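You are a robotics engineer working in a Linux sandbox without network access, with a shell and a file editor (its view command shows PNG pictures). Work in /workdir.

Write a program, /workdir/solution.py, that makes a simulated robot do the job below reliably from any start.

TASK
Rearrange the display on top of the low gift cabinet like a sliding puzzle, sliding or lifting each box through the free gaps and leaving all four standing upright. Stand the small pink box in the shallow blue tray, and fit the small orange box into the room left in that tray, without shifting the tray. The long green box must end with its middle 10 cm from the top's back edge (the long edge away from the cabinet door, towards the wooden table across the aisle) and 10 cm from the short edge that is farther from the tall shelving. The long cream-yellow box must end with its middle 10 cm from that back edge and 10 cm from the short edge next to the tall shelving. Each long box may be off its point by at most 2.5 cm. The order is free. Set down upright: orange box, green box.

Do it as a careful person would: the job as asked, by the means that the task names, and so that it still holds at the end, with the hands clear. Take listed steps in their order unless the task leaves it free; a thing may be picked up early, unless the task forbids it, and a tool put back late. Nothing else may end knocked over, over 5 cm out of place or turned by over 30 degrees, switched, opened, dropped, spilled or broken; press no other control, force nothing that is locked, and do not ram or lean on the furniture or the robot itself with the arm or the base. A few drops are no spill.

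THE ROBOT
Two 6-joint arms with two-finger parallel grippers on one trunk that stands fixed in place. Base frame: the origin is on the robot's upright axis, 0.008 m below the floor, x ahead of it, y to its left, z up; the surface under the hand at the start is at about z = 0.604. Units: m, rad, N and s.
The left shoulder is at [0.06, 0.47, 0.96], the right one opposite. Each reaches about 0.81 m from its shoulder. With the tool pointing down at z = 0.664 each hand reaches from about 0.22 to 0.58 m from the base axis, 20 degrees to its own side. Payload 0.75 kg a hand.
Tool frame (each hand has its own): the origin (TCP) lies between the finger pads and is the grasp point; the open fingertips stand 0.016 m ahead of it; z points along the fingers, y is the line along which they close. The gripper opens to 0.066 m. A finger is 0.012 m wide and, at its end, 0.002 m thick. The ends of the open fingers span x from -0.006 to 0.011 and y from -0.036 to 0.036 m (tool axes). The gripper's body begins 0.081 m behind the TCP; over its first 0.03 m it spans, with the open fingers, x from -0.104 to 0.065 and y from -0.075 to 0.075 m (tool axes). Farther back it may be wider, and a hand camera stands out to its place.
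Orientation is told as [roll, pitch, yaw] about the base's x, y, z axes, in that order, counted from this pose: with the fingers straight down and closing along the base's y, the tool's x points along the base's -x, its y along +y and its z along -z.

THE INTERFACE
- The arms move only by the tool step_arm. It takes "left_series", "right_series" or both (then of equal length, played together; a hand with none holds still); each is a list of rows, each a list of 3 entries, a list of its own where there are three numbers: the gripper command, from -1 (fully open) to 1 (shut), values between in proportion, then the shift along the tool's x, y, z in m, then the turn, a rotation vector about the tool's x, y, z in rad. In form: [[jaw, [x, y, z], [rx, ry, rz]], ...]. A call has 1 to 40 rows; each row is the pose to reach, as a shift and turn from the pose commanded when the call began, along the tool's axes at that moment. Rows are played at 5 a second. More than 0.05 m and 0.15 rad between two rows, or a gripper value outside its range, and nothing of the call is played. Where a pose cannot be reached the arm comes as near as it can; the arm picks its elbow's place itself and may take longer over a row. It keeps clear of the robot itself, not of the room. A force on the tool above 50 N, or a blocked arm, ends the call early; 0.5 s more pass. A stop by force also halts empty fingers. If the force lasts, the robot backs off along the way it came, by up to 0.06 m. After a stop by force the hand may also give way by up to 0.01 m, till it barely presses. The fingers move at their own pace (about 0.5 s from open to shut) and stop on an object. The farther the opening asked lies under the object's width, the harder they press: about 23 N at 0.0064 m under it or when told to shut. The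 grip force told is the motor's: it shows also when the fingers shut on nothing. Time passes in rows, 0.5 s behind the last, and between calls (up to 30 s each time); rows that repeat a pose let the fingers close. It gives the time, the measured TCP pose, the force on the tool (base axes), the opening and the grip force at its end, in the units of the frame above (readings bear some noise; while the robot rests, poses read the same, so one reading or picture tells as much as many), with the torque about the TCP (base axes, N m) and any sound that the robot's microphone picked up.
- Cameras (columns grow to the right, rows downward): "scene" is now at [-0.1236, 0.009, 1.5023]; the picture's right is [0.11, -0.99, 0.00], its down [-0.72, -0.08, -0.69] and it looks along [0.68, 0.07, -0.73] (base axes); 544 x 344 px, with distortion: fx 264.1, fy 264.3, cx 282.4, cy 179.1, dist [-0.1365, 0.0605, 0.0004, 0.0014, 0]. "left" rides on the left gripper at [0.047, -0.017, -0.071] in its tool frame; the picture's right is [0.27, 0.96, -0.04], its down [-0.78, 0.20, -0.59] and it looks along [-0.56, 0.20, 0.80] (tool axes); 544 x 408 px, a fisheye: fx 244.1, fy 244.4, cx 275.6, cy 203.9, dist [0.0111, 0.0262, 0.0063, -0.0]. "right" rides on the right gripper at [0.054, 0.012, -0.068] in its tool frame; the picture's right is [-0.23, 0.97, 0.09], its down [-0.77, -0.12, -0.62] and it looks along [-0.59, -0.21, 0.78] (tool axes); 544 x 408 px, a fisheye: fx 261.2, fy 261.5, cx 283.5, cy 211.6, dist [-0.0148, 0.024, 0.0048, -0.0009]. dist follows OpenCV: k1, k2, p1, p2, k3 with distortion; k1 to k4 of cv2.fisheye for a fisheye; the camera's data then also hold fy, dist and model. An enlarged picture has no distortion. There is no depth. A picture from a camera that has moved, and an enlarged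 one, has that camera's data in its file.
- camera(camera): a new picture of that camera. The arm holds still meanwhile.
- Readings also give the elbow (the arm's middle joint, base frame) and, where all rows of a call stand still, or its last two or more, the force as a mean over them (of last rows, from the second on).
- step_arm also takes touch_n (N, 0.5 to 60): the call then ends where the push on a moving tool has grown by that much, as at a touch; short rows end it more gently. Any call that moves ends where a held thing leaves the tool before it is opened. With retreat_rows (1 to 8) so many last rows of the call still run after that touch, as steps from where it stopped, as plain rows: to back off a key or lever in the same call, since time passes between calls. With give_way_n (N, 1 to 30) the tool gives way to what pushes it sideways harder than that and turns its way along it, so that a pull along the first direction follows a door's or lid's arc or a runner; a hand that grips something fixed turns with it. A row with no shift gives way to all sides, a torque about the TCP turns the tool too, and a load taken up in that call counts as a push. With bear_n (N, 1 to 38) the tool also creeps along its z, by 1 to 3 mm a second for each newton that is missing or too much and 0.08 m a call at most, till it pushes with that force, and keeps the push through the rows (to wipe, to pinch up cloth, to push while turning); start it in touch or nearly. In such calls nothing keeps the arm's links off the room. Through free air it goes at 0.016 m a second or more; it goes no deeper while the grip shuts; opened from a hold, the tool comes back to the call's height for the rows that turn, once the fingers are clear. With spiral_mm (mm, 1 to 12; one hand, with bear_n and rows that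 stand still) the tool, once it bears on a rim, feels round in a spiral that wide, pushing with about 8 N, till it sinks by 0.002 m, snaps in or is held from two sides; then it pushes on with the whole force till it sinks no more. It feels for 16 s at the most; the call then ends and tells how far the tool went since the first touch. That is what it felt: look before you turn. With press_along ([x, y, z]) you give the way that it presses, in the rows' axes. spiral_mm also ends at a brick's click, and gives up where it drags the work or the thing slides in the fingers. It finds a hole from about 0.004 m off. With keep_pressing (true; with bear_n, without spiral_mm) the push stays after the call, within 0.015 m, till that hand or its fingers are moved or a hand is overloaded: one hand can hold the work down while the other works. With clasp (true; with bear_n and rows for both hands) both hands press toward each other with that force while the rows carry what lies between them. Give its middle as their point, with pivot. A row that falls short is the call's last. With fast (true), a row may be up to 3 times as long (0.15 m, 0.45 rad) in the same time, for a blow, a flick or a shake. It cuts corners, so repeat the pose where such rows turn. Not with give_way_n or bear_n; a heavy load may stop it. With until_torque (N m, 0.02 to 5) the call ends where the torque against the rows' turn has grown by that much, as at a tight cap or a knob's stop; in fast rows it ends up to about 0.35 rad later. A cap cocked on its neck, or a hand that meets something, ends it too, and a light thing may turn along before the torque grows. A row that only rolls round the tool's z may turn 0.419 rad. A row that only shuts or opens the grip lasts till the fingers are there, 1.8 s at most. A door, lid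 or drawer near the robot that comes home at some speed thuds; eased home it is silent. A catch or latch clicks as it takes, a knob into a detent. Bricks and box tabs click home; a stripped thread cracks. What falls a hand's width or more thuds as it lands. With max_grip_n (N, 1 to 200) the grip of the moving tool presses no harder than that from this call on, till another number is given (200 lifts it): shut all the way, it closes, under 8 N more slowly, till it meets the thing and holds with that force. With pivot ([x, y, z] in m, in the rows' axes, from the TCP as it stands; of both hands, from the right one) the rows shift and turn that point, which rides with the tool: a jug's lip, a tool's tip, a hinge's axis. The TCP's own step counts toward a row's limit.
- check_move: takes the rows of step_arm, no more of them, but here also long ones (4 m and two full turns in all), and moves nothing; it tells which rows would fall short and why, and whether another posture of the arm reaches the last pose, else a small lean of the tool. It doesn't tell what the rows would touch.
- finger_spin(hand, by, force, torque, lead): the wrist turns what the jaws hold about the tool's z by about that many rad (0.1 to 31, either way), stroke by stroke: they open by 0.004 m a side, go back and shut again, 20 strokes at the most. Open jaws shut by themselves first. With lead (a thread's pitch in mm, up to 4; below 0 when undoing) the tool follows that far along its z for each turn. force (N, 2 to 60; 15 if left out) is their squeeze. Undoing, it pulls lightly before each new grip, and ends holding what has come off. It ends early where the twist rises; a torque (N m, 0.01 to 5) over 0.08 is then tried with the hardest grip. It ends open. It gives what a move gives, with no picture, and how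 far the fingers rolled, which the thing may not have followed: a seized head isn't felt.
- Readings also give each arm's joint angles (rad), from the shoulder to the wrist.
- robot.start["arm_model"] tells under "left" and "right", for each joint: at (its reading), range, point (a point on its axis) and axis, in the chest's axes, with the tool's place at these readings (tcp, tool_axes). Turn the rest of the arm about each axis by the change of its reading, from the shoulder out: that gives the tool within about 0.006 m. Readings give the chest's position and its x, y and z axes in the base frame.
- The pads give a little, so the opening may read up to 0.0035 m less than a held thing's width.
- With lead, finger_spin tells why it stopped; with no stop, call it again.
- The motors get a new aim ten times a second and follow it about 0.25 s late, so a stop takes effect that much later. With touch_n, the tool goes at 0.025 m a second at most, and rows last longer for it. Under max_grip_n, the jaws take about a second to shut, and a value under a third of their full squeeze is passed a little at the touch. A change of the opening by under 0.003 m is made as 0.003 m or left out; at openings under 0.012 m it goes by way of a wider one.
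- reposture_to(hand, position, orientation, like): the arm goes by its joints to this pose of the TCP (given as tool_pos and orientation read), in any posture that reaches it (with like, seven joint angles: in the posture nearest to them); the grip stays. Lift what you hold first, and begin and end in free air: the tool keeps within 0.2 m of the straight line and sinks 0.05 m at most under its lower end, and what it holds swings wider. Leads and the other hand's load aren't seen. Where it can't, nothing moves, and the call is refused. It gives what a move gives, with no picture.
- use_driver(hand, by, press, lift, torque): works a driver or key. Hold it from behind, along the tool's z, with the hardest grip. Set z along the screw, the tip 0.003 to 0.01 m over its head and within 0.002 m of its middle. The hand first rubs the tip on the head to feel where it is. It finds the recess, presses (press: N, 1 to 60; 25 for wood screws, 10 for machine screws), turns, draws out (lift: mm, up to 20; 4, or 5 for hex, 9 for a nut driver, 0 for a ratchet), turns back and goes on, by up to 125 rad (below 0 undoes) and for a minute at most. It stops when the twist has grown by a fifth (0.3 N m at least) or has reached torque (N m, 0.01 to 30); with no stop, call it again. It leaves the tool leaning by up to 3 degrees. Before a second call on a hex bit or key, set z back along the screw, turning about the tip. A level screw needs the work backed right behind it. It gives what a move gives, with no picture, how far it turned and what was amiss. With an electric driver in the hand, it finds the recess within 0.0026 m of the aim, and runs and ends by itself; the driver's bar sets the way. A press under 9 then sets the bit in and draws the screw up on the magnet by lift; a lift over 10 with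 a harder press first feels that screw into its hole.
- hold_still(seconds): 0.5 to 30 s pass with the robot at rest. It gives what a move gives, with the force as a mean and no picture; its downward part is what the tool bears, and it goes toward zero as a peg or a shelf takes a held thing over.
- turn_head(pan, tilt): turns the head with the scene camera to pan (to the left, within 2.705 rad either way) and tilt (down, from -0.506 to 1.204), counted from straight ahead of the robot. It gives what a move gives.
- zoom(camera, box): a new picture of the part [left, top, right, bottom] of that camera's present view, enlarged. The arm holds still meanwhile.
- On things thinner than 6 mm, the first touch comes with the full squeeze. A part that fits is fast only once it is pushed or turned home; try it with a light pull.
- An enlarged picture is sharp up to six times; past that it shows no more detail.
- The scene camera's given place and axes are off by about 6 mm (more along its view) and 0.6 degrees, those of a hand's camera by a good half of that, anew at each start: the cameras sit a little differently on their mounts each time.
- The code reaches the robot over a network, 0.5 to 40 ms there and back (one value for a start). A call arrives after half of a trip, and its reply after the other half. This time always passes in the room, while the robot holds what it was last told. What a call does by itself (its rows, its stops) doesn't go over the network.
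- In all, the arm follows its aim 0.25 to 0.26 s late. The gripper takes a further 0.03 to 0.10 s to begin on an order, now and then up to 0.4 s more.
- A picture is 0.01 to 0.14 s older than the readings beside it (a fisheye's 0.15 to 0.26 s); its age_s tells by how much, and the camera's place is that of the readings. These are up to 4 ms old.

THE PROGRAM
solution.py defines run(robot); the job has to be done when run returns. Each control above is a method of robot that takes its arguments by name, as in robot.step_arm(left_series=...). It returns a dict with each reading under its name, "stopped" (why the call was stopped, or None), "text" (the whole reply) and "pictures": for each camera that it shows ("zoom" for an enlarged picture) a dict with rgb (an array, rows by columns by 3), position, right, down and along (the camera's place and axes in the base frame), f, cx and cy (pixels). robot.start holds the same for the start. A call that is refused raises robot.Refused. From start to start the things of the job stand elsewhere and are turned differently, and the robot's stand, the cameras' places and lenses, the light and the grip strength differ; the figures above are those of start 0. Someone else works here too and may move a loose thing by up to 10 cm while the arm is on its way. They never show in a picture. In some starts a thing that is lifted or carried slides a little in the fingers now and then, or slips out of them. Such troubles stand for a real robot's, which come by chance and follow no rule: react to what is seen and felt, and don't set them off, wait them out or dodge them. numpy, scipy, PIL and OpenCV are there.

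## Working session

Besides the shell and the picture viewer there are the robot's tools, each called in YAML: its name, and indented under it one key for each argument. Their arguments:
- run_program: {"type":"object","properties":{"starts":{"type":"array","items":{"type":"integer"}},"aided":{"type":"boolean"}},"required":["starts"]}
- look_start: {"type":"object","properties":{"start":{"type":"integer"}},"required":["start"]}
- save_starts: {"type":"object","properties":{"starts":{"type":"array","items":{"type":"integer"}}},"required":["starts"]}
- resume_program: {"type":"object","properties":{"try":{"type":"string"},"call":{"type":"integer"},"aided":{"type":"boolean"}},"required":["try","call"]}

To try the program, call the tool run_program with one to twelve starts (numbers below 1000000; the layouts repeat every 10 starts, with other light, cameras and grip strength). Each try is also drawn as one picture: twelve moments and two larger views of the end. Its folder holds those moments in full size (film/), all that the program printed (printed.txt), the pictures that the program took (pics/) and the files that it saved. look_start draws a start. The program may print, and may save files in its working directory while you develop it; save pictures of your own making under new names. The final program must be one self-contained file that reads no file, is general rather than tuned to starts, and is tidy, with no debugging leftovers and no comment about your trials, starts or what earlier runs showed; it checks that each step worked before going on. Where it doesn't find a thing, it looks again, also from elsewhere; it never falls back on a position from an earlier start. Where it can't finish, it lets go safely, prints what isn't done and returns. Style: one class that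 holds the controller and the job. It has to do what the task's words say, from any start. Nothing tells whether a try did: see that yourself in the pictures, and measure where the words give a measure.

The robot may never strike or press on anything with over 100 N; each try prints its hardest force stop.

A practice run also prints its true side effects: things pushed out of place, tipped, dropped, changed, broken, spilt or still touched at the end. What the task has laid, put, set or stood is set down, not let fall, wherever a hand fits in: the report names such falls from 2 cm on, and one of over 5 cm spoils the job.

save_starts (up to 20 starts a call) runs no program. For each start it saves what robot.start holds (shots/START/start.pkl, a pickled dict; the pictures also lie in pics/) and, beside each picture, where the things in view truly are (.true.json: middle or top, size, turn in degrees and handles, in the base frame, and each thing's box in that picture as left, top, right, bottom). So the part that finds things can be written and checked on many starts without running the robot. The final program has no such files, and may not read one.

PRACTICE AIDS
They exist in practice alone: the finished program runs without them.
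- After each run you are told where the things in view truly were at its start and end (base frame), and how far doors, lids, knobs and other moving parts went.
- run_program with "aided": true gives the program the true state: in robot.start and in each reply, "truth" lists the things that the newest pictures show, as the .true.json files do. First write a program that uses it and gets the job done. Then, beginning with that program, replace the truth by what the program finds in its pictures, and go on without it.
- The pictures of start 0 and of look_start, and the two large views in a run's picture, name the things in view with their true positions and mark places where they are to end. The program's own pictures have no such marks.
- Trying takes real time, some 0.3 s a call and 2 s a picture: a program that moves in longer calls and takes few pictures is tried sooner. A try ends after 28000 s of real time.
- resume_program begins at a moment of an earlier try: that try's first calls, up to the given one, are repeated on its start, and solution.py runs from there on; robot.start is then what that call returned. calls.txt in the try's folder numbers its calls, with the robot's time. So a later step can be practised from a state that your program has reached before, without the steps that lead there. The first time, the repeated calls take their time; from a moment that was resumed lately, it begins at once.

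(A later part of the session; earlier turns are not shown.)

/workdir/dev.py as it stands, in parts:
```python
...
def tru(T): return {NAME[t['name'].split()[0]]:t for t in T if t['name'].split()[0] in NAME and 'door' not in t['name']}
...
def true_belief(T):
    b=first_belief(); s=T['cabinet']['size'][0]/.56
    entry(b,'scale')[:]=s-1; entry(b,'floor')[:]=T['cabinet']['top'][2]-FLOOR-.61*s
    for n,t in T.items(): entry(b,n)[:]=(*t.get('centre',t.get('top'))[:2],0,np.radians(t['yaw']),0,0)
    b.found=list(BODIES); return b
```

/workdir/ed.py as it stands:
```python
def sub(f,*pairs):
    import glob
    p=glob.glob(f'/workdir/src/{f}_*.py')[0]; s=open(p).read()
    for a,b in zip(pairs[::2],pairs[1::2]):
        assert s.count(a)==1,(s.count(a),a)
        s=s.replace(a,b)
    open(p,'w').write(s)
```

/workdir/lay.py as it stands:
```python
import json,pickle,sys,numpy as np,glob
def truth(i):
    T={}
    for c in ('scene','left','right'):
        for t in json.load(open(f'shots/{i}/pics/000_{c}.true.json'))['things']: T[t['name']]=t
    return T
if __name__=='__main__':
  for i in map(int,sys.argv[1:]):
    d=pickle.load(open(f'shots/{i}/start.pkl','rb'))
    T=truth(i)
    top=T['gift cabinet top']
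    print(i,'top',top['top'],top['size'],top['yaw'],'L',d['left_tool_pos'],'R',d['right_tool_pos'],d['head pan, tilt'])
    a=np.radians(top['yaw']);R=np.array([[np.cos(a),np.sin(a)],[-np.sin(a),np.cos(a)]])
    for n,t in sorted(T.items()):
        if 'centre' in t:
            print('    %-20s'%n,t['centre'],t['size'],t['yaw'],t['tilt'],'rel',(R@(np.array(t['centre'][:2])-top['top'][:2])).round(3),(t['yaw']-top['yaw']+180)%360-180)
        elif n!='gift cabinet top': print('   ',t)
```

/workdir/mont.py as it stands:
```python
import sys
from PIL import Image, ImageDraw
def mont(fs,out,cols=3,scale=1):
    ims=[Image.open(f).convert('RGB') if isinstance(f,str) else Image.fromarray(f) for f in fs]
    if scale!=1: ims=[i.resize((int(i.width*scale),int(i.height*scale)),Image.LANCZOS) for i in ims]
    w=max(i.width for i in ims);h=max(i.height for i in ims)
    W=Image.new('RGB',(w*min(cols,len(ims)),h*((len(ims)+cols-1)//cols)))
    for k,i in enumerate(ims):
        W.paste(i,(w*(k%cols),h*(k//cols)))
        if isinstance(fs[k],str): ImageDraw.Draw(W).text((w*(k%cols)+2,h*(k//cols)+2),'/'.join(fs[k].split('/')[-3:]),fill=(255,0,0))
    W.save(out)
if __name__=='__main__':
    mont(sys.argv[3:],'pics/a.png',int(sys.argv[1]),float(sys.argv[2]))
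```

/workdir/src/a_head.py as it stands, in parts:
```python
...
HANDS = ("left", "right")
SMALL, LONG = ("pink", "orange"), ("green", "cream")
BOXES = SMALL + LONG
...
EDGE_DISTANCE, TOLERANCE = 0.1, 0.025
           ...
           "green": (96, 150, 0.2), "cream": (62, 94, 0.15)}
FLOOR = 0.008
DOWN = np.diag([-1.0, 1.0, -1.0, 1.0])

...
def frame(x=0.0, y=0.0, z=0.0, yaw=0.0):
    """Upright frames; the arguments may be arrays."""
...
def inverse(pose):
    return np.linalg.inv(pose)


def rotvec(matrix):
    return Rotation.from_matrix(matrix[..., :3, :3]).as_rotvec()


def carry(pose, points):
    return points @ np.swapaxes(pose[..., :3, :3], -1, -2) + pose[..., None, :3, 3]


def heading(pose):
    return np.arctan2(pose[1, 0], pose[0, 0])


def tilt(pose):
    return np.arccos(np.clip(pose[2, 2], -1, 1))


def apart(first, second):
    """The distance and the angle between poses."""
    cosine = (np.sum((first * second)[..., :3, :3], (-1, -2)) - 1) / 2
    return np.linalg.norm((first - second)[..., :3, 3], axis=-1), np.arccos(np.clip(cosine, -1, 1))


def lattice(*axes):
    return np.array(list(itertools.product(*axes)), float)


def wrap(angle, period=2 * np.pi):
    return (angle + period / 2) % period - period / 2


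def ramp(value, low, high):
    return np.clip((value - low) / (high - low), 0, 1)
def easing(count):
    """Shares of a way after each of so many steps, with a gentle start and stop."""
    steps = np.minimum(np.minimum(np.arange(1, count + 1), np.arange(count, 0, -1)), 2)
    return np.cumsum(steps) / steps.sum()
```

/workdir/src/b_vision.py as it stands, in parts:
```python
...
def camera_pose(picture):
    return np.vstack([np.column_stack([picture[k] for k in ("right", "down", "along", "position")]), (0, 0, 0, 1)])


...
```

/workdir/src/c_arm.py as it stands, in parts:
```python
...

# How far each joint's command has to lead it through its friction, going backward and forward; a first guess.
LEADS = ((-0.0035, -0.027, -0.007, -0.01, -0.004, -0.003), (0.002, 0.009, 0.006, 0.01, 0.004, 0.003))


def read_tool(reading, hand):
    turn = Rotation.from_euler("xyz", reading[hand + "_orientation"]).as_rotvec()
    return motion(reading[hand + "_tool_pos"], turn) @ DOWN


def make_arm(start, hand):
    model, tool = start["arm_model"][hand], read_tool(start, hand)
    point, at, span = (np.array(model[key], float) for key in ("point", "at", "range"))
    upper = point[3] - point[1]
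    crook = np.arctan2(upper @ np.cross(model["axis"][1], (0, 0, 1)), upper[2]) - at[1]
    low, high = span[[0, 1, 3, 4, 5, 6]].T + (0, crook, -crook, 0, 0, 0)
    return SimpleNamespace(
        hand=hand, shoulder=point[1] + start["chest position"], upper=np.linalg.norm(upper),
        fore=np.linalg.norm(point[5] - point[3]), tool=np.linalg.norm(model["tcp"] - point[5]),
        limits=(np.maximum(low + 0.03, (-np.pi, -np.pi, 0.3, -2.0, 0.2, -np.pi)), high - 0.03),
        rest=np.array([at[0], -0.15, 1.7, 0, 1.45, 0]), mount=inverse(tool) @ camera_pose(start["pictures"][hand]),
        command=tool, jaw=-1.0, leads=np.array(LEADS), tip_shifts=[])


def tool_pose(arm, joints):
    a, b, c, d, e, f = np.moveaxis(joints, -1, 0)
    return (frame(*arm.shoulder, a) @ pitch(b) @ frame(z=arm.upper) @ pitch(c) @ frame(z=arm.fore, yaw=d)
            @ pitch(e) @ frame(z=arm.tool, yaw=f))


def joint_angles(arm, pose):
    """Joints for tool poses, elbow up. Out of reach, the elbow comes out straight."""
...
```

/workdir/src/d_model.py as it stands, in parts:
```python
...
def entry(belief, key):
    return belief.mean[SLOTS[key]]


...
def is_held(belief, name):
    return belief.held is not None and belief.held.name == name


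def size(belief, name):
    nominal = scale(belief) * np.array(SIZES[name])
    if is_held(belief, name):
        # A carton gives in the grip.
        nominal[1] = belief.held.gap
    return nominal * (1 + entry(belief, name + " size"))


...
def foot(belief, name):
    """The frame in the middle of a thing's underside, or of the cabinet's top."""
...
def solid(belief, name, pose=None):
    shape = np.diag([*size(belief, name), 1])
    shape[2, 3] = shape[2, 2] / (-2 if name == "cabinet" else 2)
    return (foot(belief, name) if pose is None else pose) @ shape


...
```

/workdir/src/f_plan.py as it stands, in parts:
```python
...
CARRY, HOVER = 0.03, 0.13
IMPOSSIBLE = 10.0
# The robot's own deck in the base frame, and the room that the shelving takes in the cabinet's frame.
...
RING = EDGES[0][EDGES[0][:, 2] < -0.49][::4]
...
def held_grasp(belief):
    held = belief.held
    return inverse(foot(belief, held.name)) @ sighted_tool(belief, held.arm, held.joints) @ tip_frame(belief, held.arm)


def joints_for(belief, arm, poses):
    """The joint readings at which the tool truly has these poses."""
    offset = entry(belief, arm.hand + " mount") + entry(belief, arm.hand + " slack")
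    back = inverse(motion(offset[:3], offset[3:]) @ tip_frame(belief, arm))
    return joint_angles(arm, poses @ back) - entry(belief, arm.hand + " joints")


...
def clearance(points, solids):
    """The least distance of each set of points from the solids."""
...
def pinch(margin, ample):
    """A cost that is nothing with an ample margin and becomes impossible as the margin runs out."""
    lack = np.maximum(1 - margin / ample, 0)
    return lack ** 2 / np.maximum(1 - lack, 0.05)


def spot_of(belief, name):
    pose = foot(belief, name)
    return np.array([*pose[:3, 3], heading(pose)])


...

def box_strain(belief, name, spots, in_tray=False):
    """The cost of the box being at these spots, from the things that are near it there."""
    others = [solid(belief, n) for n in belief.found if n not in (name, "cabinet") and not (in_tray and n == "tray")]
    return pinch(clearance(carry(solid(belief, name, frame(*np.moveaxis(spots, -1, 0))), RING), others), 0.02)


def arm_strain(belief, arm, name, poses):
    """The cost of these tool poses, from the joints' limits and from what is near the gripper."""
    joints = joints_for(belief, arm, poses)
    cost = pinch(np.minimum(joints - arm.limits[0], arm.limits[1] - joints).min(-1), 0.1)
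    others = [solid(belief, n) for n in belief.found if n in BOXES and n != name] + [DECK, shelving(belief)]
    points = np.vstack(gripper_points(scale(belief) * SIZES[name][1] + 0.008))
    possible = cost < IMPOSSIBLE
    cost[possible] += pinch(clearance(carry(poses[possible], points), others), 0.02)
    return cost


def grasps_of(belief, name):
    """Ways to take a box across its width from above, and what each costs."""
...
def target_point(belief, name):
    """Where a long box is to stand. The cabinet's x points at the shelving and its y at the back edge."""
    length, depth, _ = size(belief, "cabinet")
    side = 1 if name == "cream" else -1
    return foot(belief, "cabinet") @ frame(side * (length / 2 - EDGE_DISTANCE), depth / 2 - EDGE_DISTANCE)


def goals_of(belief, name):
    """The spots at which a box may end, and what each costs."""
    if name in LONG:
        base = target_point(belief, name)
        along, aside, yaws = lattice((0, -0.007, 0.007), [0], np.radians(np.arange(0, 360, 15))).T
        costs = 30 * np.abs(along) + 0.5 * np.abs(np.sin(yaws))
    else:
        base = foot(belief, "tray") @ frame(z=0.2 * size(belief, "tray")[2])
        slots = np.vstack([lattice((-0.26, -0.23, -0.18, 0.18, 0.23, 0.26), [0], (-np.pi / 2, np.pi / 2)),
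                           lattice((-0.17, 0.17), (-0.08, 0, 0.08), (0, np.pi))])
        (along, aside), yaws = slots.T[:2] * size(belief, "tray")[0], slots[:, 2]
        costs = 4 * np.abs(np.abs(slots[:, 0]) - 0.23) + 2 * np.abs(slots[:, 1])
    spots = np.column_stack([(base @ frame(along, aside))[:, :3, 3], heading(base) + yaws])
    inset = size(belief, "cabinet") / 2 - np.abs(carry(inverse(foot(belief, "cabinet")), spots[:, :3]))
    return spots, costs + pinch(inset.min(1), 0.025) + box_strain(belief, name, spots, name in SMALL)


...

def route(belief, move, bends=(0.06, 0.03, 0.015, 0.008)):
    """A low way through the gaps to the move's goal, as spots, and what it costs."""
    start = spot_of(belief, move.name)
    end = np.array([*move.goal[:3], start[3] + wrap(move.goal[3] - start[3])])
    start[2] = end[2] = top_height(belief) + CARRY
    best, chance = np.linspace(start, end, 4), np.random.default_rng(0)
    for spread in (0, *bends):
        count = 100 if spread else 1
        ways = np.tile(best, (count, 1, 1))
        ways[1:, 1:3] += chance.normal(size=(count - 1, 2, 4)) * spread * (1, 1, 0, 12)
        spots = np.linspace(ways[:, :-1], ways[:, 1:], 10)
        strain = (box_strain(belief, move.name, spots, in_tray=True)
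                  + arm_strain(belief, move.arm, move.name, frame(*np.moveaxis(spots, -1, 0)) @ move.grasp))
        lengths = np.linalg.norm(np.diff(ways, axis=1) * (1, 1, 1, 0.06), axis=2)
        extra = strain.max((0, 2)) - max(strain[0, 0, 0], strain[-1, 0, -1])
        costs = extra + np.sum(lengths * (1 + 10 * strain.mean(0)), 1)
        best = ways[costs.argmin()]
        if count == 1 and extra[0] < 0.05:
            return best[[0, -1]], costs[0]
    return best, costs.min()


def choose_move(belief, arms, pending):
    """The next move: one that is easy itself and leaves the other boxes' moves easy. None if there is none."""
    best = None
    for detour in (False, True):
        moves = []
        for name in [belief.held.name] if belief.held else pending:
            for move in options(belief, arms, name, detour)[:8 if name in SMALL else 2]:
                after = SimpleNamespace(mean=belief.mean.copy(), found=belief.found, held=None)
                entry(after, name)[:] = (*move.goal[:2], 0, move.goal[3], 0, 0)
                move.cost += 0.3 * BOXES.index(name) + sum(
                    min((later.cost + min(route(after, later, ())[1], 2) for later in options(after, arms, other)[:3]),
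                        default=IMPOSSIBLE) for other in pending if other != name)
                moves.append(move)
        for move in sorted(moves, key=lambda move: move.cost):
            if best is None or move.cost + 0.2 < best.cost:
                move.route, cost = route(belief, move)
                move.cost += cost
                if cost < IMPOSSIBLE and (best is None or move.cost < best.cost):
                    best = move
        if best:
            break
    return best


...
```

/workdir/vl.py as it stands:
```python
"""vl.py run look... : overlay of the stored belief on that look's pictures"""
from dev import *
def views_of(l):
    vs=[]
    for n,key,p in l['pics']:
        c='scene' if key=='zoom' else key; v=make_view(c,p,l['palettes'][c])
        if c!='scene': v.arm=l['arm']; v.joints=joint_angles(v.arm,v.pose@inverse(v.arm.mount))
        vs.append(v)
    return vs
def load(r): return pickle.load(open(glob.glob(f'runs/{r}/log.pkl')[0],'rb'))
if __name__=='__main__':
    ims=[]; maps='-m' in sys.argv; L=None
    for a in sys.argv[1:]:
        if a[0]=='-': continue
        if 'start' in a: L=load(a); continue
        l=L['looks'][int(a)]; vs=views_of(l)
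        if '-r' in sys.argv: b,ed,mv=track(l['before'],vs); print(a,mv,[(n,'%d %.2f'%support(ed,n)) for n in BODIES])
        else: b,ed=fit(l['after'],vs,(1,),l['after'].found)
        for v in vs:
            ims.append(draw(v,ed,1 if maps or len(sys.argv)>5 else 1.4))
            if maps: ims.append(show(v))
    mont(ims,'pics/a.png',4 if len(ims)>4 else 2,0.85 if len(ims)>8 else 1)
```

View /workdir/pics/a.png

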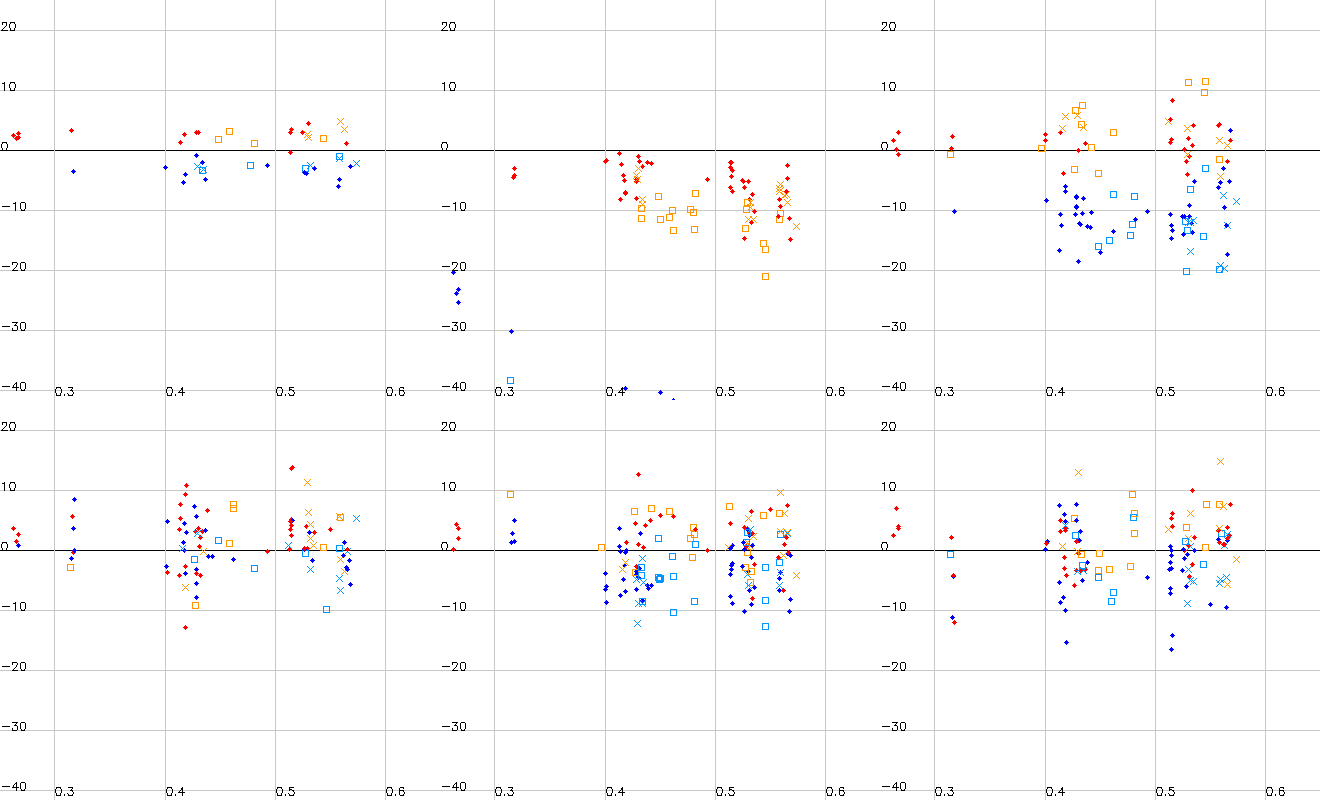

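```bash
cd /workdir && cat > t7.py <<'E'
from vl import *
np.set_printoptions(precision=1)
rows=[]
for r in sorted(sum([glob.glob(f'runs/{a}*/log.pkl') for a in sys.argv[1:]],[])):
    L=pickle.load(open(r,'rb')); arms={h:make_arm(L['start'],h) for h in HANDS}
    for d in L['drives']:
        if not d['free']: continue
        a=arms[d['hand']]; P=np.vstack([d['q0'],d['path']]); w=np.zeros(6)
        for s in np.diff(P,axis=0): w=np.clip(w+s/0.004,-1,1)
        T=tool_pose(a,d['q']); C=tool_pose(a,d['cmd'])
        J=(tool_pose(a,d['q']+1e-4*np.eye(6)[:3])-T)[:,:3,3].T/1e-4
        lead=np.linalg.solve(J,(C-T)[:3,3])
        rest=rotvec(inverse(tool_pose(a,d['q']+np.r_[lead,0,0,0]))@C)
        rr=np.linalg.norm((T@frame(z=-.1))[:2,3]-a.shoulder[:2])
        rows.append((r[5:-8]+d['hand'][0],w,rr,lead,d['q']-d['q0'],0 if d['held'] is None else .4 if d['held'] in SMALL else 1,len(d['path']),rest,(d['cmd']-d['q'])[:3]))
for use in (3,8):
 for j in range(3):
  for s in (-1,1):
    R=[x for x in rows if x[1][j]*s>.9 and x[4][j]*s>.003]
    A=np.array([(1,x[2]-.45,x[5],x[6]<2) for x in R],float); y=np.array([x[use][j] for x in R])*1e3
    c=np.linalg.lstsq(A,y,rcond=None)[0]; e=y-A@c
    per={k:e[[x[0]==k for x in R]] for k in sorted({x[0] for x in R})}
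    print(j,s,len(R),c,'sd %.1f'%e.std(),'within %.1f'%np.concatenate([v-v.mean() for v in per.values()]).std(),np.array([v.mean() for v in per.values()]))
 print()
R=np.array([x[7] for x in rows])*1e3; print(R.mean(0),R.std(0),np.percentile(np.linalg.norm(R,axis=1),[50,90,100]))
E
python3 t7.py 012
```

```text
0 -1 23 [-3.4  2.2  1.4 -0.2] sd 1.1 within 0.9 [ 0.1  1.4  1.3 -0.3 -0.6  0.2]
0 1 23 [ 3.  -4.4 -0.8  0. ] sd 1.0 within 0.9 [ 0.1 -0.1  0.5  0.6 -0.8  0.1]
1 -1 49 [ -45.4 -108.5  -12.3   -1. ] sd 2.6 within 2.3 [ 2.1 -1.7  1.  -0.7 -0.9  0.1]
1 1 80 [ -4.2 -25.2  -6.5  -0. ] sd 2.6 within 2.2 [-1.4  1.9 -3.   1.1  0.5  0.3]
2 -1 63 [-11.1   6.   -2.9   1.9] sd 3.3 within 3.0 [ 0.8 -0.1  1.5 -2.7  0.8  0.4]
2 1 50 [2.  5.3 2.9 0.8] sd 3.3 within 2.9 [-0.4 -3.7  3.6  2.3 -0.  -1.2]

0 -1 23 [-3.5  0.5  1.3  0. ] sd 1.2 within 0.9 [-0.5  1.3  2.6 -0.5 -0.5  0.3]
0 1 23 [ 2.6  1.5 -0.4  0. ] sd 1.1 within 0.9 [ 0.5  0.4  0.   0.4 -1.1 -0.1]
1 -1 49 [-42.8 -99.6 -12.6  -1.7] sd 2.7 within 2.3 [ 2.4 -0.6  1.4 -1.1 -0.9 -1. ]
1 1 80 [ -5.1 -22.4  -5.9   1.2] sd 2.9 within 2.6 [-0.6  2.6 -3.3  1.1 -0.3  0.6]
2 -1 63 [-11.    6.5  -2.5   0.2] sd 4.1 within 3.9 [-0.9 -1.7  2.8 -0.8  1.2 -0.2]
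2 1 50 [0.8 0.8 2.2 1.6] sd 3.5 within 2.9 [-1.7 -3.7  4.1  1.7  0.6 -0.2]

[ 0.  -0.4  0.2] [2.9 2.6 3.5] [ 4.6  7.8 13.8]
```

```bash
cd /workdir && python3 - <<'E'
from vl import *
L=load('012_start0')
for l in L['looks'][1:14]:
    a=l['arm']; p=l['pics'][-1][2]; r=l['reading']
    m=inverse(read_tool(r,a.hand))@camera_pose(p)@inverse(a.mount)
    q=joint_angles(a,read_tool(r,a.hand)); qq=np.array(r[a.hand+'_joint angles'])[[0,1,3,4,5,6]]
    print(m[:3,3]*1e3,rotvec(m)*1e3,(q-qq)*1e3)
for d in L['drives'][:30]:
    print(d['n'],len(d['path']),'want',(d['path'][-1]-d['q0'])*1e3,'moved',(d['q']-d['q0'])*1e3,'cmd-q',(d['cmd']-d['q'])*1e3)
E
```

```text
[ 0.3  0.3 -0.2] [-1.5  0.4 -0.4] [-1559.5   198.   -195.8  -921.2    -0.4 -3924.7]
[ 0.1  0.1 -0. ] [-1.2  2.  -0.3] [-1532.7   197.1  -195.7 -1301.8     0.4 -3603.3]
[0.2 0.1 0.3] [-1.4 -0.1 -1. ] [-1535.9   195.8  -195.6 -1677.2    -1.9 -3193.1]
[ 0.4 -0.1 -0. ] [ 0.3  1.5 -0.8] [-1547.3   197.5  -197.2 -1417.6     1.7 -3462.8]
[0.2 0.2 0.3] [-0.5  0.4 -0.6] [-1211.7   195.9  -196.5  -830.4     1.  -4004.6]
[ 0.2 -0.  -0.3] [-0.4  0.7 -0.4] [-1212.4   197.8  -197.6  -847.6     1.4 -3973.5]
[0.3 0.1 0.1] [-0.4  1.2 -0.5] [-1208.6   196.6  -197.5  -758.8     0.9 -4183.7]
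[ 0.4 -0.4 -0.2] [-1.4  0.7 -1.1] [-2017.9   195.2  -194.7  -101.6    -1.  -5470.6]
[ 0.4  0.2 -0.2] [-0.1  1.2 -0.5] [-2014.1   197.4  -196.2   -94.1     0.8 -5477.4]
[0.4 0.1 0.1] [-0.5  1.3 -1. ] [-2013.5   197.8  -197.1  -102.6     1.6 -5466.7]
[ 0.2  0.  -0.2] [-0.8  0.9  0.3] [-2011.3   196.1  -197.8  -111.8     0.1 -5457.9]
[ 0.5  0.1 -0.2] [-0.8  1.1 -1.3] [-1567.    195.8  -196.3  -115.6     1.5 -4799.8]
[ 0.4  0.1 -0. ] [-0.8  1.  -0.7] [-1584.1   197.4  -196.5   -83.8     1.3 -4821.3]
22 33 want [-1014.4   751.2     6.1  -451.4  -825.2 -1964.3] moved [-1012.5   764.4    16.1  -462.6  -824.3 -1959.4] cmd-q [-5.4 -4.2 -4.   1.2 -4.9 -7.8]
26 5 want [  16.9  156.3   -0.1 -207.4 -134.5  179.8] moved [  16.2  163.4    2.2 -210.3 -136.5  184. ] cmd-q [ 2.7 -5.  -9.3 -0.1 -2.6 -1.2]
27 1 want [ 0.7 -7.  -2.3  2.9  2.  -4.2] moved [ -0.4   0.7  -1.8  19.5   4.4 -16.5] cmd-q [  1.  -32.5  -9.1  -6.6   1.6   5.8]
28 1 want [  1.   -7.8  -0.5 -16.6  -2.4  12.2] moved [  1.    0.2   0.3 -22.   -2.4  15.4] cmd-q [  1.2 -38.1  -6.6   4.5  -3.2  -3.1]
29 1 want [ 0.1 -8.  -0.7  5.5  0.1 -3.2] moved [ -0.9  -3.9  -0.8  21.3  -1.4 -19.4] cmd-q [  0.3 -39.8  -6.6 -12.9   1.1  16.9]
32 5 want [  -1.5  144.5  -29.4 -184.1  -92.5  197.6] moved [  -1.9  148.9  -31.7 -177.4  -88.3  192.2] cmd-q [-2.8 -7.3 -6.9 -3.9 -6.9  3.2]
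33 1 want [ 0.4 -4.3  2.3 -6.7 -4.2  5.4] moved [  0.5  -0.2  -0.2 -11.4  -9.7  11.1] cmd-q [  0.5 -42.7   1.3   2.9  -0.   -4.2]
34 1 want [-0.  -4.1  2.5  4.7  5.6 -5.8] moved [ -0.1  -2.4   0.9 -10.    7.1  17.2] cmd-q [ -0.3 -43.1   2.1  10.7   1.3 -15.4]
35 1 want [  0.1  -1.7   1.6  14.7  -1.6 -23. ] moved [  0.4  -3.5   3.    8.5  -3.3 -12.4] cmd-q [ -0.4 -38.2  -0.8   9.2   0.4 -10. ]
38 1 want [ -2.8  -2.1   0.6  15.5   2.3 -20.4] moved [ -5.2  -1.5  -1.3  25.6  -0.4 -31.5] cmd-q [ -1.7 -42.   -0.3  -2.7   4.7   4.7]
40 3 want [  -0.   -84.5   21.9   98.2   47.4 -106.4] moved [   0.8  -80.5   17.9  104.8   53.2 -109.8] cmd-q [ -0.4 -45.9   5.5  -6.2  -2.    4. ]
43 15 want [ 169.1  363.7 -812.9  292.8  415.5 -271.9] moved [ 168.6  365.3 -800.3  292.1  409.2 -269.7] cmd-q [  3.4  -7.5 -19.8  -3.6   6.    0.8]
46 2 want [ -0.5  40.2 -25.5  -9.8 -22.2  11.7] moved [ -0.8  42.  -27.1  -8.1 -25.6  15.1] cmd-q [ -0.2  -8.8 -12.6  -0.2   2.8  -5.8]
49 1 want [-0.1  7.4 -2.  -4.8 -1.6 -2.9] moved [ 0.4  6.6  1.  -2.8 -4.6  4.6] cmd-q [ -0.3  -7.4 -16.   -1.7   4.9  -6. ]
50 1 want [-0.5  0.9 -3.  -2.   2.9 -7.5] moved [-0.2 -0.2  0.4 -0.  -0.9 -6.6] cmd-q [ -0.8 -20.1 -18.6  -3.1   8.1  -4.6]
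51 1 want [ -0.3  17.5 -11.2  -5.1  -4.2   3.7] moved [  0.   11.4 -12.9  -3.6   0.6  -1.6] cmd-q [ -0.6  -1.  -15.8  -3.9  -1.3   0.5]
53 10 want [   0.  -250.7   27.1   60.9  209.5  -99.1] moved [   1.  -258.8   27.    57.1  209.2 -105.2] cmd-q [ -0.8 -47.1 -17.5   0.    7.3   1.7]
56 12 want [-405.1  -52.    84.6  333.3  167.4 -648.7] moved [-404.3  -52.4   90.8  328.2  174.1 -642.8] cmd-q [ -3.9 -46.6  -1.8   4.    0.5  -6. ]
60 6 want [   5.2  130.5   15.    -3.6 -158.     3.9] moved [   3.6  128.6   18.1   -4.1 -150.9    0.7] cmd-q [  4.4  -5.2 -16.   -1.9  -3.5  -1.6]
61 1 want [ 1.6  2.  -3.1  0.5 -7.1  3.2] moved [  2.4   4.2 -10.2   1.1  -7.2   2.1] cmd-q [  2.4  -8.3 -12.1   0.2  -1.3  -1.4]
62 1 want [-0.8 -2.2  7.1 -0.6  0.1  1.1] moved [-0.   0.1  0.9  1.3  1.7 -0.8] cmd-q [ -2.4 -49.1   5.6  -2.6  -0.9  -0.4]
63 1 want [-0.8 -2.3  6.1 -1.9 -1.6  1.9] moved [-1.4 -1.8  7.9 -0.5 -1.7 -1.1] cmd-q [ -1.2 -48.9   2.   -4.5  -1.3   2.1]
66 5 want [  0.9 112.6 -24.9  -4.5 -93.2   4.2] moved [  0.6 113.6 -29.8 -11.5 -88.1   9.8] cmd-q [ 1.6 -8.2 -9.3  2.9 -6.8 -4.3]
67 1 want [ 0.2 -0.9  4.9  7.  -5.  -5.6] moved [ -0.3  -1.1  11.5   8.6 -13.8  -8.8] cmd-q [  0.9 -37.7  -4.1   0.2   3.4  -0.7]
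68 1 want [ 0.6  0.2 -6.6 -1.5  8.7  3.2] moved [-0.1  0.3 -0.6  0.   0.3 -0.1] cmd-q [  1.8 -26.8 -16.8  -0.7  10.4   0.6]
69 1 want [ 0.7 -0.1 -6.  -1.5  8.4  3.3] moved [  0.5   0.7 -10.   -1.6  13.4   4.8] cmd-q [  1.8 -30.3 -11.   -0.    2.8  -1.9]
72 1 want [-0.5 -3.1  7.4  0.1 -9.   3.1] moved [ -0.   -4.1   6.3   2.1 -10.6  -0.9] cmd-q [ -1.  -47.9  -1.   -1.9   2.4   2.5]
73 1 want [-0.5  1.   1.1 -2.1  1.6  3.9] moved [-0.  -0.4  3.4 -5.7 -1.   4.4] cmd-q [ -1.1 -16.9  -6.    2.9   6.7   0.8]
75 3 want [  0.  -66.6  21.6   0.4  45.   -0.6] moved [ -0.3 -61.2  19.8  -0.6  49.7  -2.1] cmd-q [  0.3 -53.4  -0.8   1.5   1.2   0.7]
78 10 want [221.5  -3.   -1.6  -5.9  -7.  330.6] moved [223.4  -0.3   1.5  -1.9  -9.6 330. ] cmd-q [  2.1 -10.2 -15.6  -2.    5.3   1.9]
```

```bash
cd /workdir && python3 - <<'E'
from vl import *
np.set_printoptions(precision=3)
for st in range(10):
    S=pickle.load(open(f'shots/{st}/start.pkl','rb'))
    print(st,[(S['arm_model'][h]['at'][0],S['arm_model'][h]['axis'][0],S[h+'_joint angles'][0],joint_angles(make_arm(S,h),read_tool(S,h))[0].round(3)) for h in HANDS])
E
grep -n "reposture" runs/012_start0/calls.txt | cut -c1-400
```

```text
0 [(0.23719, [0.0, 0.0, -1.0], 0.237, np.float64(-0.238)), (0.79779, [0.0, 0.0, 1.0], 0.798, np.float64(0.798))]
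1 [(0.4016, [0.0, 0.0, -1.0], 0.401, np.float64(-0.402)), (0.94265, [0.0, 0.0, 1.0], 0.942, np.float64(0.944))]
2 [(0.29566, [0.0, 0.0, -1.0], 0.295, np.float64(-0.295)), (1.08001, [0.0, 0.0, 1.0], 1.08, np.float64(1.08))]
3 [(0.94195, [0.0, 0.0, -1.0], 0.942, np.float64(-0.942)), (0.69464, [0.0, 0.0, 1.0], 0.695, np.float64(0.695))]
4 [(0.11938, [0.0, 0.0, -1.0], 0.119, np.float64(-0.12)), (1.16483, [0.0, 0.0, 1.0], 1.164, np.float64(1.165))]
5 [(0.43127, [0.0, 0.0, -1.0], 0.431, np.float64(-0.432)), (0.92852, [0.0, 0.0, 1.0], 0.929, np.float64(0.929))]
6 [(1.16448, [0.0, 0.0, -1.0], 1.164, np.float64(-1.165)), (0.12165, [0.0, 0.0, 1.0], 0.122, np.float64(0.122))]
7 [(0.54088, [0.0, 0.0, -1.0], 0.541, np.float64(-0.541)), (1.11125, [0.0, 0.0, 1.0], 1.112, np.float64(1.111))]
8 [(1.10706, [0.0, 0.0, -1.0], 1.107, np.float64(-1.107)), (0.57544, [0.0, 0.0, 1.0], 0.576, np.float64(0.576))]
9 [(0.34872, [0.0, 0.0, -1.0], 0.349, np.float64(-0.348)), (1.09973, [0.0, 0.0, 1.0], 1.1, np.float64(1.1))]
2:2 1.6 s reposture_to
5:5 3.5 s reposture_to
```

```bash
cd /workdir && cp -r src old/src_v1 && python3 - <<'E'
from ed import sub
sub('c','''# How far each joint's command has to lead it through its friction, going backward and forward; a first guess.
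LEADS = ((-0.0035, -0.027, -0.007, -0.01, -0.004, -0.003), (0.002, 0.009, 0.006, 0.01, 0.004, 0.003))
''','''# How far the command has to lead the first three joints through their friction, going backward and forward.
# The lean needs more for each metre that the hand is out from the shoulder, and for each litre that it carries.
LEADS = ((-0.003, 0.003, -0.011), (0.003, 0.007, 0.002))
SAG_BY_REACH, SAG_BY_LOAD = (0.108, 0.025), (0.013, 0.007)
''',
'''        rest=np.array([at[0], -0.15, 1.7, 0, 1.45, 0]), mount=inverse(tool) @ camera_pose(start["pictures"][hand]),
        command=tool, jaw=-1.0, leads=np.array(LEADS), tip_shifts=[])
''','''        rest=np.array([at[0] * model["axis"][0][2], -0.15, 1.7, 0, 1.45, 0]), first_posture=at.tolist(),
        mount=inverse(tool) @ camera_pose(start["pictures"][hand]),
        command=tool, jaw=-1.0, leads=np.array(LEADS), tip_shifts=[])
''')
s=open('src/f_plan.py').read()
a=s.index('def box_strain'); b=s.index('def arm_strain')
s=s[:a]+'''def box_strain(belief, name, spots, over_tray=False):
    """The cost of the box being at these spots, from the things that are near it there and from the top's edges."""
    others = [solid(belief, n) for n in belief.found if n not in (name, "cabinet") and not (over_tray and n == "tray")]
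    feet = frame(*np.moveaxis(spots, -1, 0))
    inset = size(belief, "cabinet")[:2] / 2 - np.abs(inverse(foot(belief, "cabinet")) @ feet)[..., :2, 3]
    return pinch(clearance(carry(solid(belief, name, feet), RING), others), 0.02) + ramp(inset.min(-1), 0.035, -0.1) * 20


'''+s[b:]
a=s.index('def goals_of'); b=s.index('def route')
s=s[:a]+'''def tray_margins(belief, name, feet):
    """How far a box that stands at these frames stays inside the tray's rim, along the tray and across it."""
    corners = carry(inverse(foot(belief, "tray")) @ solid(belief, name, feet), lattice(*[(-0.5, 0.5)] * 2, [-0.5]))
    return (size(belief, "tray") / 2 - np.abs(corners).max(-2))[..., :2]


def goals_of(belief, name):
    """The spots at which a box may end, and what each costs."""
    if name in LONG:
        base = target_point(belief, name)
        along, aside, yaws = lattice((0, -0.007, 0.007), [0], np.radians(np.arange(0, 360, 15))).T
        costs = 30 * np.abs(along) + 0.5 * np.abs(np.sin(yaws))
    else:
        base = foot(belief, "tray") @ frame(z=TRAY_FLOOR)
        slots = np.vstack([lattice((0.11, 0.15, 0.19, 0.23, 0.26, 0.29), [0], (-np.pi / 2, np.pi / 2)),
                           lattice([0.17], (-0.11, 0, 0.11), (0, np.pi))])
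        slots = np.vstack([slots, -slots])
        (along, aside), yaws = slots.T[:2] * size(belief, "tray")[0], slots[:, 2]
        margins = tray_margins(belief, name, base @ frame(along, aside, 0, yaws))
        costs = 60 * (np.abs(slots[:, 0]) - 0.25) ** 2 + pinch(margins - 0.005, 0.014).sum(1)
    spots = np.column_stack([(base @ frame(along, aside))[:, :3, 3], heading(base) + yaws])
    return spots, costs + box_strain(belief, name, spots, name in SMALL)


def options(belief, arms, name, detour=False):
    """For each goal of a box, the best hand and grasp to bring it there, cheapest first.

    With detour, the goals are free spots on the top, to make room or to go on from with another grasp or hand.
    """
    def strains(spots):
        return np.array([arm_strain(belief, arm, name, frame(*spots.T)[:, None] @ grasps, HOVER / 2) for arm in arms])

    (grasps, grasp_costs), (goals, goal_costs) = grasps_of(belief, name), goals_of(belief, name)
    if detour:
        onward = (strains(goals) + goal_costs[:, None]).min(1, keepdims=True) + grasp_costs
        u, v, yaws = lattice(np.linspace(-0.4, 0.4, 11), np.linspace(-0.3, 0.3, 5), np.arange(8) * np.pi / 4).T
        goals = np.column_stack([(solid(belief, "cabinet") @ frame(u, v, 0.5))[:, :3, 3], yaws])
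        goals = goals[box_strain(belief, name, goals) < 1]
        onward = (strains(goals) + onward).min((0, 2)) - onward.min() + min(onward.min(), 3)
        goal_costs = DETOUR + np.minimum(onward, IMPOSSIBLE / 2) + box_strain(belief, name, goals)
    goals, goal_costs, start = goals[goal_costs < IMPOSSIBLE], goal_costs[goal_costs < IMPOSSIBLE], spot_of(belief, name)
    if belief.held:
        arms, grasps = [belief.held.arm], held_grasp(belief)[None]
        taking = 0
    else:
        trips = np.array([apart(arm.command, frame(z=HOVER) @ frame(*start) @ grasps) for arm in arms])
        taking = strains(start[None]) + grasp_costs + np.minimum(2 * trips[:, :1] + trips[:, 1:], 0.4)
    way = 0.25 * np.abs(wrap(goals[:, 3] - start[3])) + np.linalg.norm((goals - start)[:, :2], axis=1)
    moves = []
    for goal, table in zip(goals, (taking + strains(goals) + (goal_costs + way)[:, None]).swapaxes(0, 1)):
        a, g = np.unravel_index(table.argmin(), table.shape)
        if table[a, g] < IMPOSSIBLE:
            moves.append(SimpleNamespace(name=name, arm=arms[a], grasp=grasps[g], goal=goal, cost=table[a, g],
                                         anchor="tray" if name in SMALL and not detour else "cabinet"))
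    return sorted(moves, key=lambda move: move.cost)


'''+s[b:]
a=s.index('def choose_move')
s=s[:a]+'''def outlook(belief, arms, move, pending):
    """What the other boxes' moves will cost after this one, each with the rest of them out of its way."""
    after = SimpleNamespace(mean=belief.mean.copy(), held=None)
    entry(after, move.name)[:] = (*move.goal[:2], 0, move.goal[3], 0, 0)
    totals = np.zeros(2)
    for name in set(pending) - {move.name}:
        after.found = [n for n in belief.found if n not in pending or n in (name, move.name)]
        later = options(after, arms, name)
        # The small boxes take opposite halves of the tray, one way round or the other.
        halves = [(inverse(foot(after, "tray")) @ frame(*m.goal))[0, 3] > 0 for m in later]
        for way in (0, 1):
            fitting = [m for m, half in zip(later, halves) if name in LONG or half == (name == SMALL[way])]
            totals[way] += min((m.cost + min(route(after, m, ())[1], 2) for m in fitting[:2]), default=HOPELESS)
    return totals.min()


def choose_move(belief, arms, pending, movable):
    """The next move: one that is easy itself and leaves the other boxes' moves easy. None if there is none."""
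    best, names = None, [belief.held.name] if belief.held else movable
    for detour in (False, True):
        moves = [move for name in names if detour or name in pending
                 for move in options(belief, arms, name, detour)[:3 if name in LONG and not detour else 14]]
        for move in moves:
            move.total = move.cost + 0.3 * BOXES.index(move.name) + outlook(belief, arms, move, pending)
        for move in sorted(moves, key=lambda move: move.total):
            bound = best.total if best else HOPELESS if detour and not belief.held else np.inf
            if move.total + 0.2 < bound:
                move.route, cost = route(belief, move)
                move.cost, move.total = move.cost + cost, move.total + cost
                if cost < IMPOSSIBLE and move.total < bound:
                    best = move
        if best and best.cost < IMPOSSIBLE / 2 and best.total < HOPELESS:
            break
    return best


def in_place(belief, name):
    if is_held(belief, name) or tilt(foot(belief, name)) > 0.1:
        return False
    if name in LONG:
        return apart(foot(belief, name), target_point(belief, name))[0] < 0.6 * TOLERANCE
    return tray_margins(belief, name, foot(belief, name)).min() > 0.001
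'''
s=s.replace('in_tray=True','over_tray=True').replace('IMPOSSIBLE = 10.0','DETOUR, IMPOSSIBLE, HOPELESS = 3.0, 15.0, 100.0')
open('src/f_plan.py','w').write(s)
sub('f','''def arm_strain(belief, arm, name, poses):
    """The cost of these tool poses, from the joints' limits and from what is near the gripper."""
    joints = joints_for(belief, arm, poses)
    cost = pinch(np.minimum(joints - arm.limits[0], arm.limits[1] - joints).min(-1), 0.1)
''','''def arm_strain(belief, arm, name, poses, *rises):
    """The cost of these tool poses, from what is near the gripper and from the joints' limits, also after a rise."""
    joints = joints_for(belief, arm, np.array([frame(z=rise) @ poses for rise in (0, *rises)]))
    cost = pinch(np.minimum(joints - arm.limits[0], arm.limits[1] - joints).min((0, -1)), 0.1)
''','''        costs = extra + np.sum(lengths * (1 + 10 * strain.mean(0)), 1)
''','''        costs = extra + np.sum(lengths * (1 + 10 * strain.mean(0)), 1) - np.linalg.norm((end - start) * (1, 1, 1, 0.06))
''')
sub('a','FLOOR = 0.008\n','FLOOR, TRAY_FLOOR = 0.008, 0.004\n','''    return np.clip((value - low) / (high - low), 0, 1)
''','''    return np.clip((value - low) / (high - low), 0, 1)


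''','''    return np.cumsum(steps) / steps.sum()




''','''    return np.cumsum(steps) / steps.sum()


''')
sub('c','high - 0.03)','high - 0.022)')
E
cat > t2.py <<'E'
from dev import *
import lay
def sim(b,arms,verbose=True):
    out=[]; worst=0; cnt={n:0 for n in BOXES}
    for k in range(9):
        pend=[n for n in BOXES if not in_place(b,n)]
        if not pend: break
        m=choose_move(b,arms,pend,[n for n in BOXES if cnt[n]<4])
        if m is None: out.append('FAIL '+str(pend)); worst=99; break
        cnt[m.name]+=1
        base=foot(b,'tray') if m.name in SMALL else target_point(b,m.name); rel=inverse(base)@frame(*m.goal)
        entry(b,m.name)[:]=(*m.goal[:2],0,m.goal[3],0,0); worst=max(worst,m.cost)
        out.append('%s%s %s t%d d%d g(%d,%d,%d) turn%d v%d c%.1f'%('' if in_place(b,m.name) else 'DETOUR ',m.name[:3],m.arm.hand[0],round(np.degrees(np.arcsin(m.grasp[2,0]))),round(1e3*(size(b,m.name)[2]-m.grasp[2,3])),*np.round(rel[:2,3]*1e3),round(wrap(np.degrees(heading(rel)),180)),np.degrees(m.route[-1,3]-m.route[0,3]),len(m.route)-2,m.cost))
    else: worst=98
    return out,worst
if __name__=='__main__':
  for st in map(int,sys.argv[1:]):
    S=pickle.load(open(f'shots/{st}/start.pkl','rb')); T=tru(lay.truth(st).values())
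    b=true_belief(T); arms=[make_arm(S,h) for h in HANDS]; t=time.time()
    for a in arms: a.command=tool_pose(a,a.rest)
    out,w=sim(b,arms)
    print(st,'%.1fs'%(time.time()-t),' | '.join(out),flush=True)
E
python3 t2.py 0 1 2 3 4 5 6 7 8 9
```

```text
Traceback (most recent call last):
  File "<stdin>", line 142, in <module>
  File "/workdir/ed.py", line 5, in sub
    assert s.count(a)==1,(s.count(a),a)
           ^^^^^^^^^^^^^
AssertionError: (0, '    return np.cumsum(steps) / steps.sum()\n\n\n\n\n')
Traceback (most recent call last):
  File "/workdir/t2.py", line 21, in <module>
    out,w=sim(b,arms)
          ~~~^^^^^^^^
  File "/workdir/t2.py", line 8, in sim
    m=choose_move(b,arms,pend,[n for n in BOXES if cnt[n]<4])
  File "src/f_plan.py", line 199, in choose_move
    for move in options(belief, arms, name, detour)[:3 if name in LONG and not detour else 14]]
                ~~~~~~~^^^^^^^^^^^^^^^^^^^^^^^^^^^^
  File "src/f_plan.py", line 131, in options
    (grasps, grasp_costs), (goals, goal_costs) = grasps_of(belief, name), goals_of(belief, name)
                                                                          ~~~~~~~~^^^^^^^^^^^^^^
  File "src/f_plan.py", line 112, in goals_of
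    base = foot(belief, "tray") @ frame(z=TRAY_FLOOR)
                                          ^^^^^^^^^^
NameError: name 'TRAY_FLOOR' is not defined
```

```bash
cd /workdir && python3 - <<'E'
from ed import sub
import glob
sub('a','FLOOR = 0.008\n','FLOOR, TRAY_FLOOR = 0.008, 0.004\n','''    return np.clip((value - low) / (high - low), 0, 1)
''','''    return np.clip((value - low) / (high - low), 0, 1)


''')
sub('c','high - 0.03)','high - 0.022)')
for f in sorted(glob.glob('src/*.py')):
    s=open(f).read().strip('\n'); open(f,'w').write(('' if 'a_head' in f else '\n\n')+s+'\n')
E
python3 t2.py 0 1 2 3 4 5 6 7 8 9
```

```text
0 4.3s pin l t-10 d18 g(-38,0,-90) turn4 v2 c1.4 | ora l t0 d18 g(43,0,-90) turn-6 v0 c1.1 | gre l t0 d18 g(0,0,0) turn0 v0 c0.6 | cre r t10 d18 g(0,0,0) turn-17 v0 c0.7
1 4.0s pin l t-10 d18 g(41,0,-90) turn24 v2 c1.4 | ora l t-20 d8 g(-37,0,-90) turn15 v0 c2.9 | gre l t0 d18 g(-7,0,0) turn11 v0 c0.8 | cre r t10 d18 g(0,0,0) turn-8 v0 c0.6
2 4.8s cre r t20 d18 g(0,0,-75) turn-78 v2 c1.8 | pin l t0 d18 g(43,0,-90) turn72 v2 c1.8 | ora l t-20 d18 g(-43,0,-90) turn75 v0 c1.9 | gre l t0 d18 g(0,0,0) turn5 v0 c0.5
3 3.5s pin r t-30 d8 g(-37,0,-90) turn-16 v0 c3.3 | ora r t-10 d18 g(41,0,-90) turn18 v0 c2.1 | gre l t-10 d18 g(0,0,0) turn-5 v0 c0.7 | cre r t0 d18 g(7,0,0) turn0 v0 c0.7
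4 4.5s pin l t0 d18 g(-46,0,-90) turn49 v0 c1.1 | ora l t10 d18 g(46,0,-90) turn4 v2 c1.0 | gre l t0 d18 g(0,0,0) turn8 v0 c0.5 | cre l t0 d18 g(0,0,0) turn4 v0 c0.5
5 4.0s ora l t-30 d8 g(-31,0,-90) turn49 v2 c4.0 | pin l t10 d8 g(42,0,90) turn0 v2 c2.1 | gre l t0 d18 g(0,0,0) turn-13 v0 c0.6 | cre r t0 d18 g(0,0,0) turn0 v0 c0.5
6 4.0s pin r t0 d18 g(47,0,-90) turn-4 v2 c0.9 | gre r t0 d18 g(0,0,0) turn-17 v0 c0.6 | cre r t20 d18 g(0,0,0) turn-2 v0 c0.8 | ora r t0 d18 g(-47,0,-90) turn-62 v0 c1.1
7 3.2s gre l t0 d18 g(0,0,-45) turn-45 v0 c1.0 | cre r t30 d18 g(0,0,-15) turn-16 v0 c1.3 | pin l t10 d18 g(-48,0,-90) turn-66 v2 c1.9 | ora l t-20 d8 g(28,-18,0) turn-4 v2 c2.4
8 3.3s pin r t20 d8 g(-31,0,-90) turn-14 v2 c2.6 | ora r t0 d18 g(42,0,-90) turn-3 v0 c1.7 | gre l t20 d18 g(0,0,0) turn0 v0 c0.8 | cre r t0 d18 g(0,0,0) turn6 v0 c0.5
9 3.5s gre l t10 d18 g(0,0,0) turn-2 v0 c0.7 | cre r t20 d18 g(0,0,-15) turn-16 v0 c0.9 | pin l t-10 d18 g(37,0,-90) turn81 v2 c2.4 | ora l t0 d18 g(-41,0,-90) turn96 v0 c1.6
```

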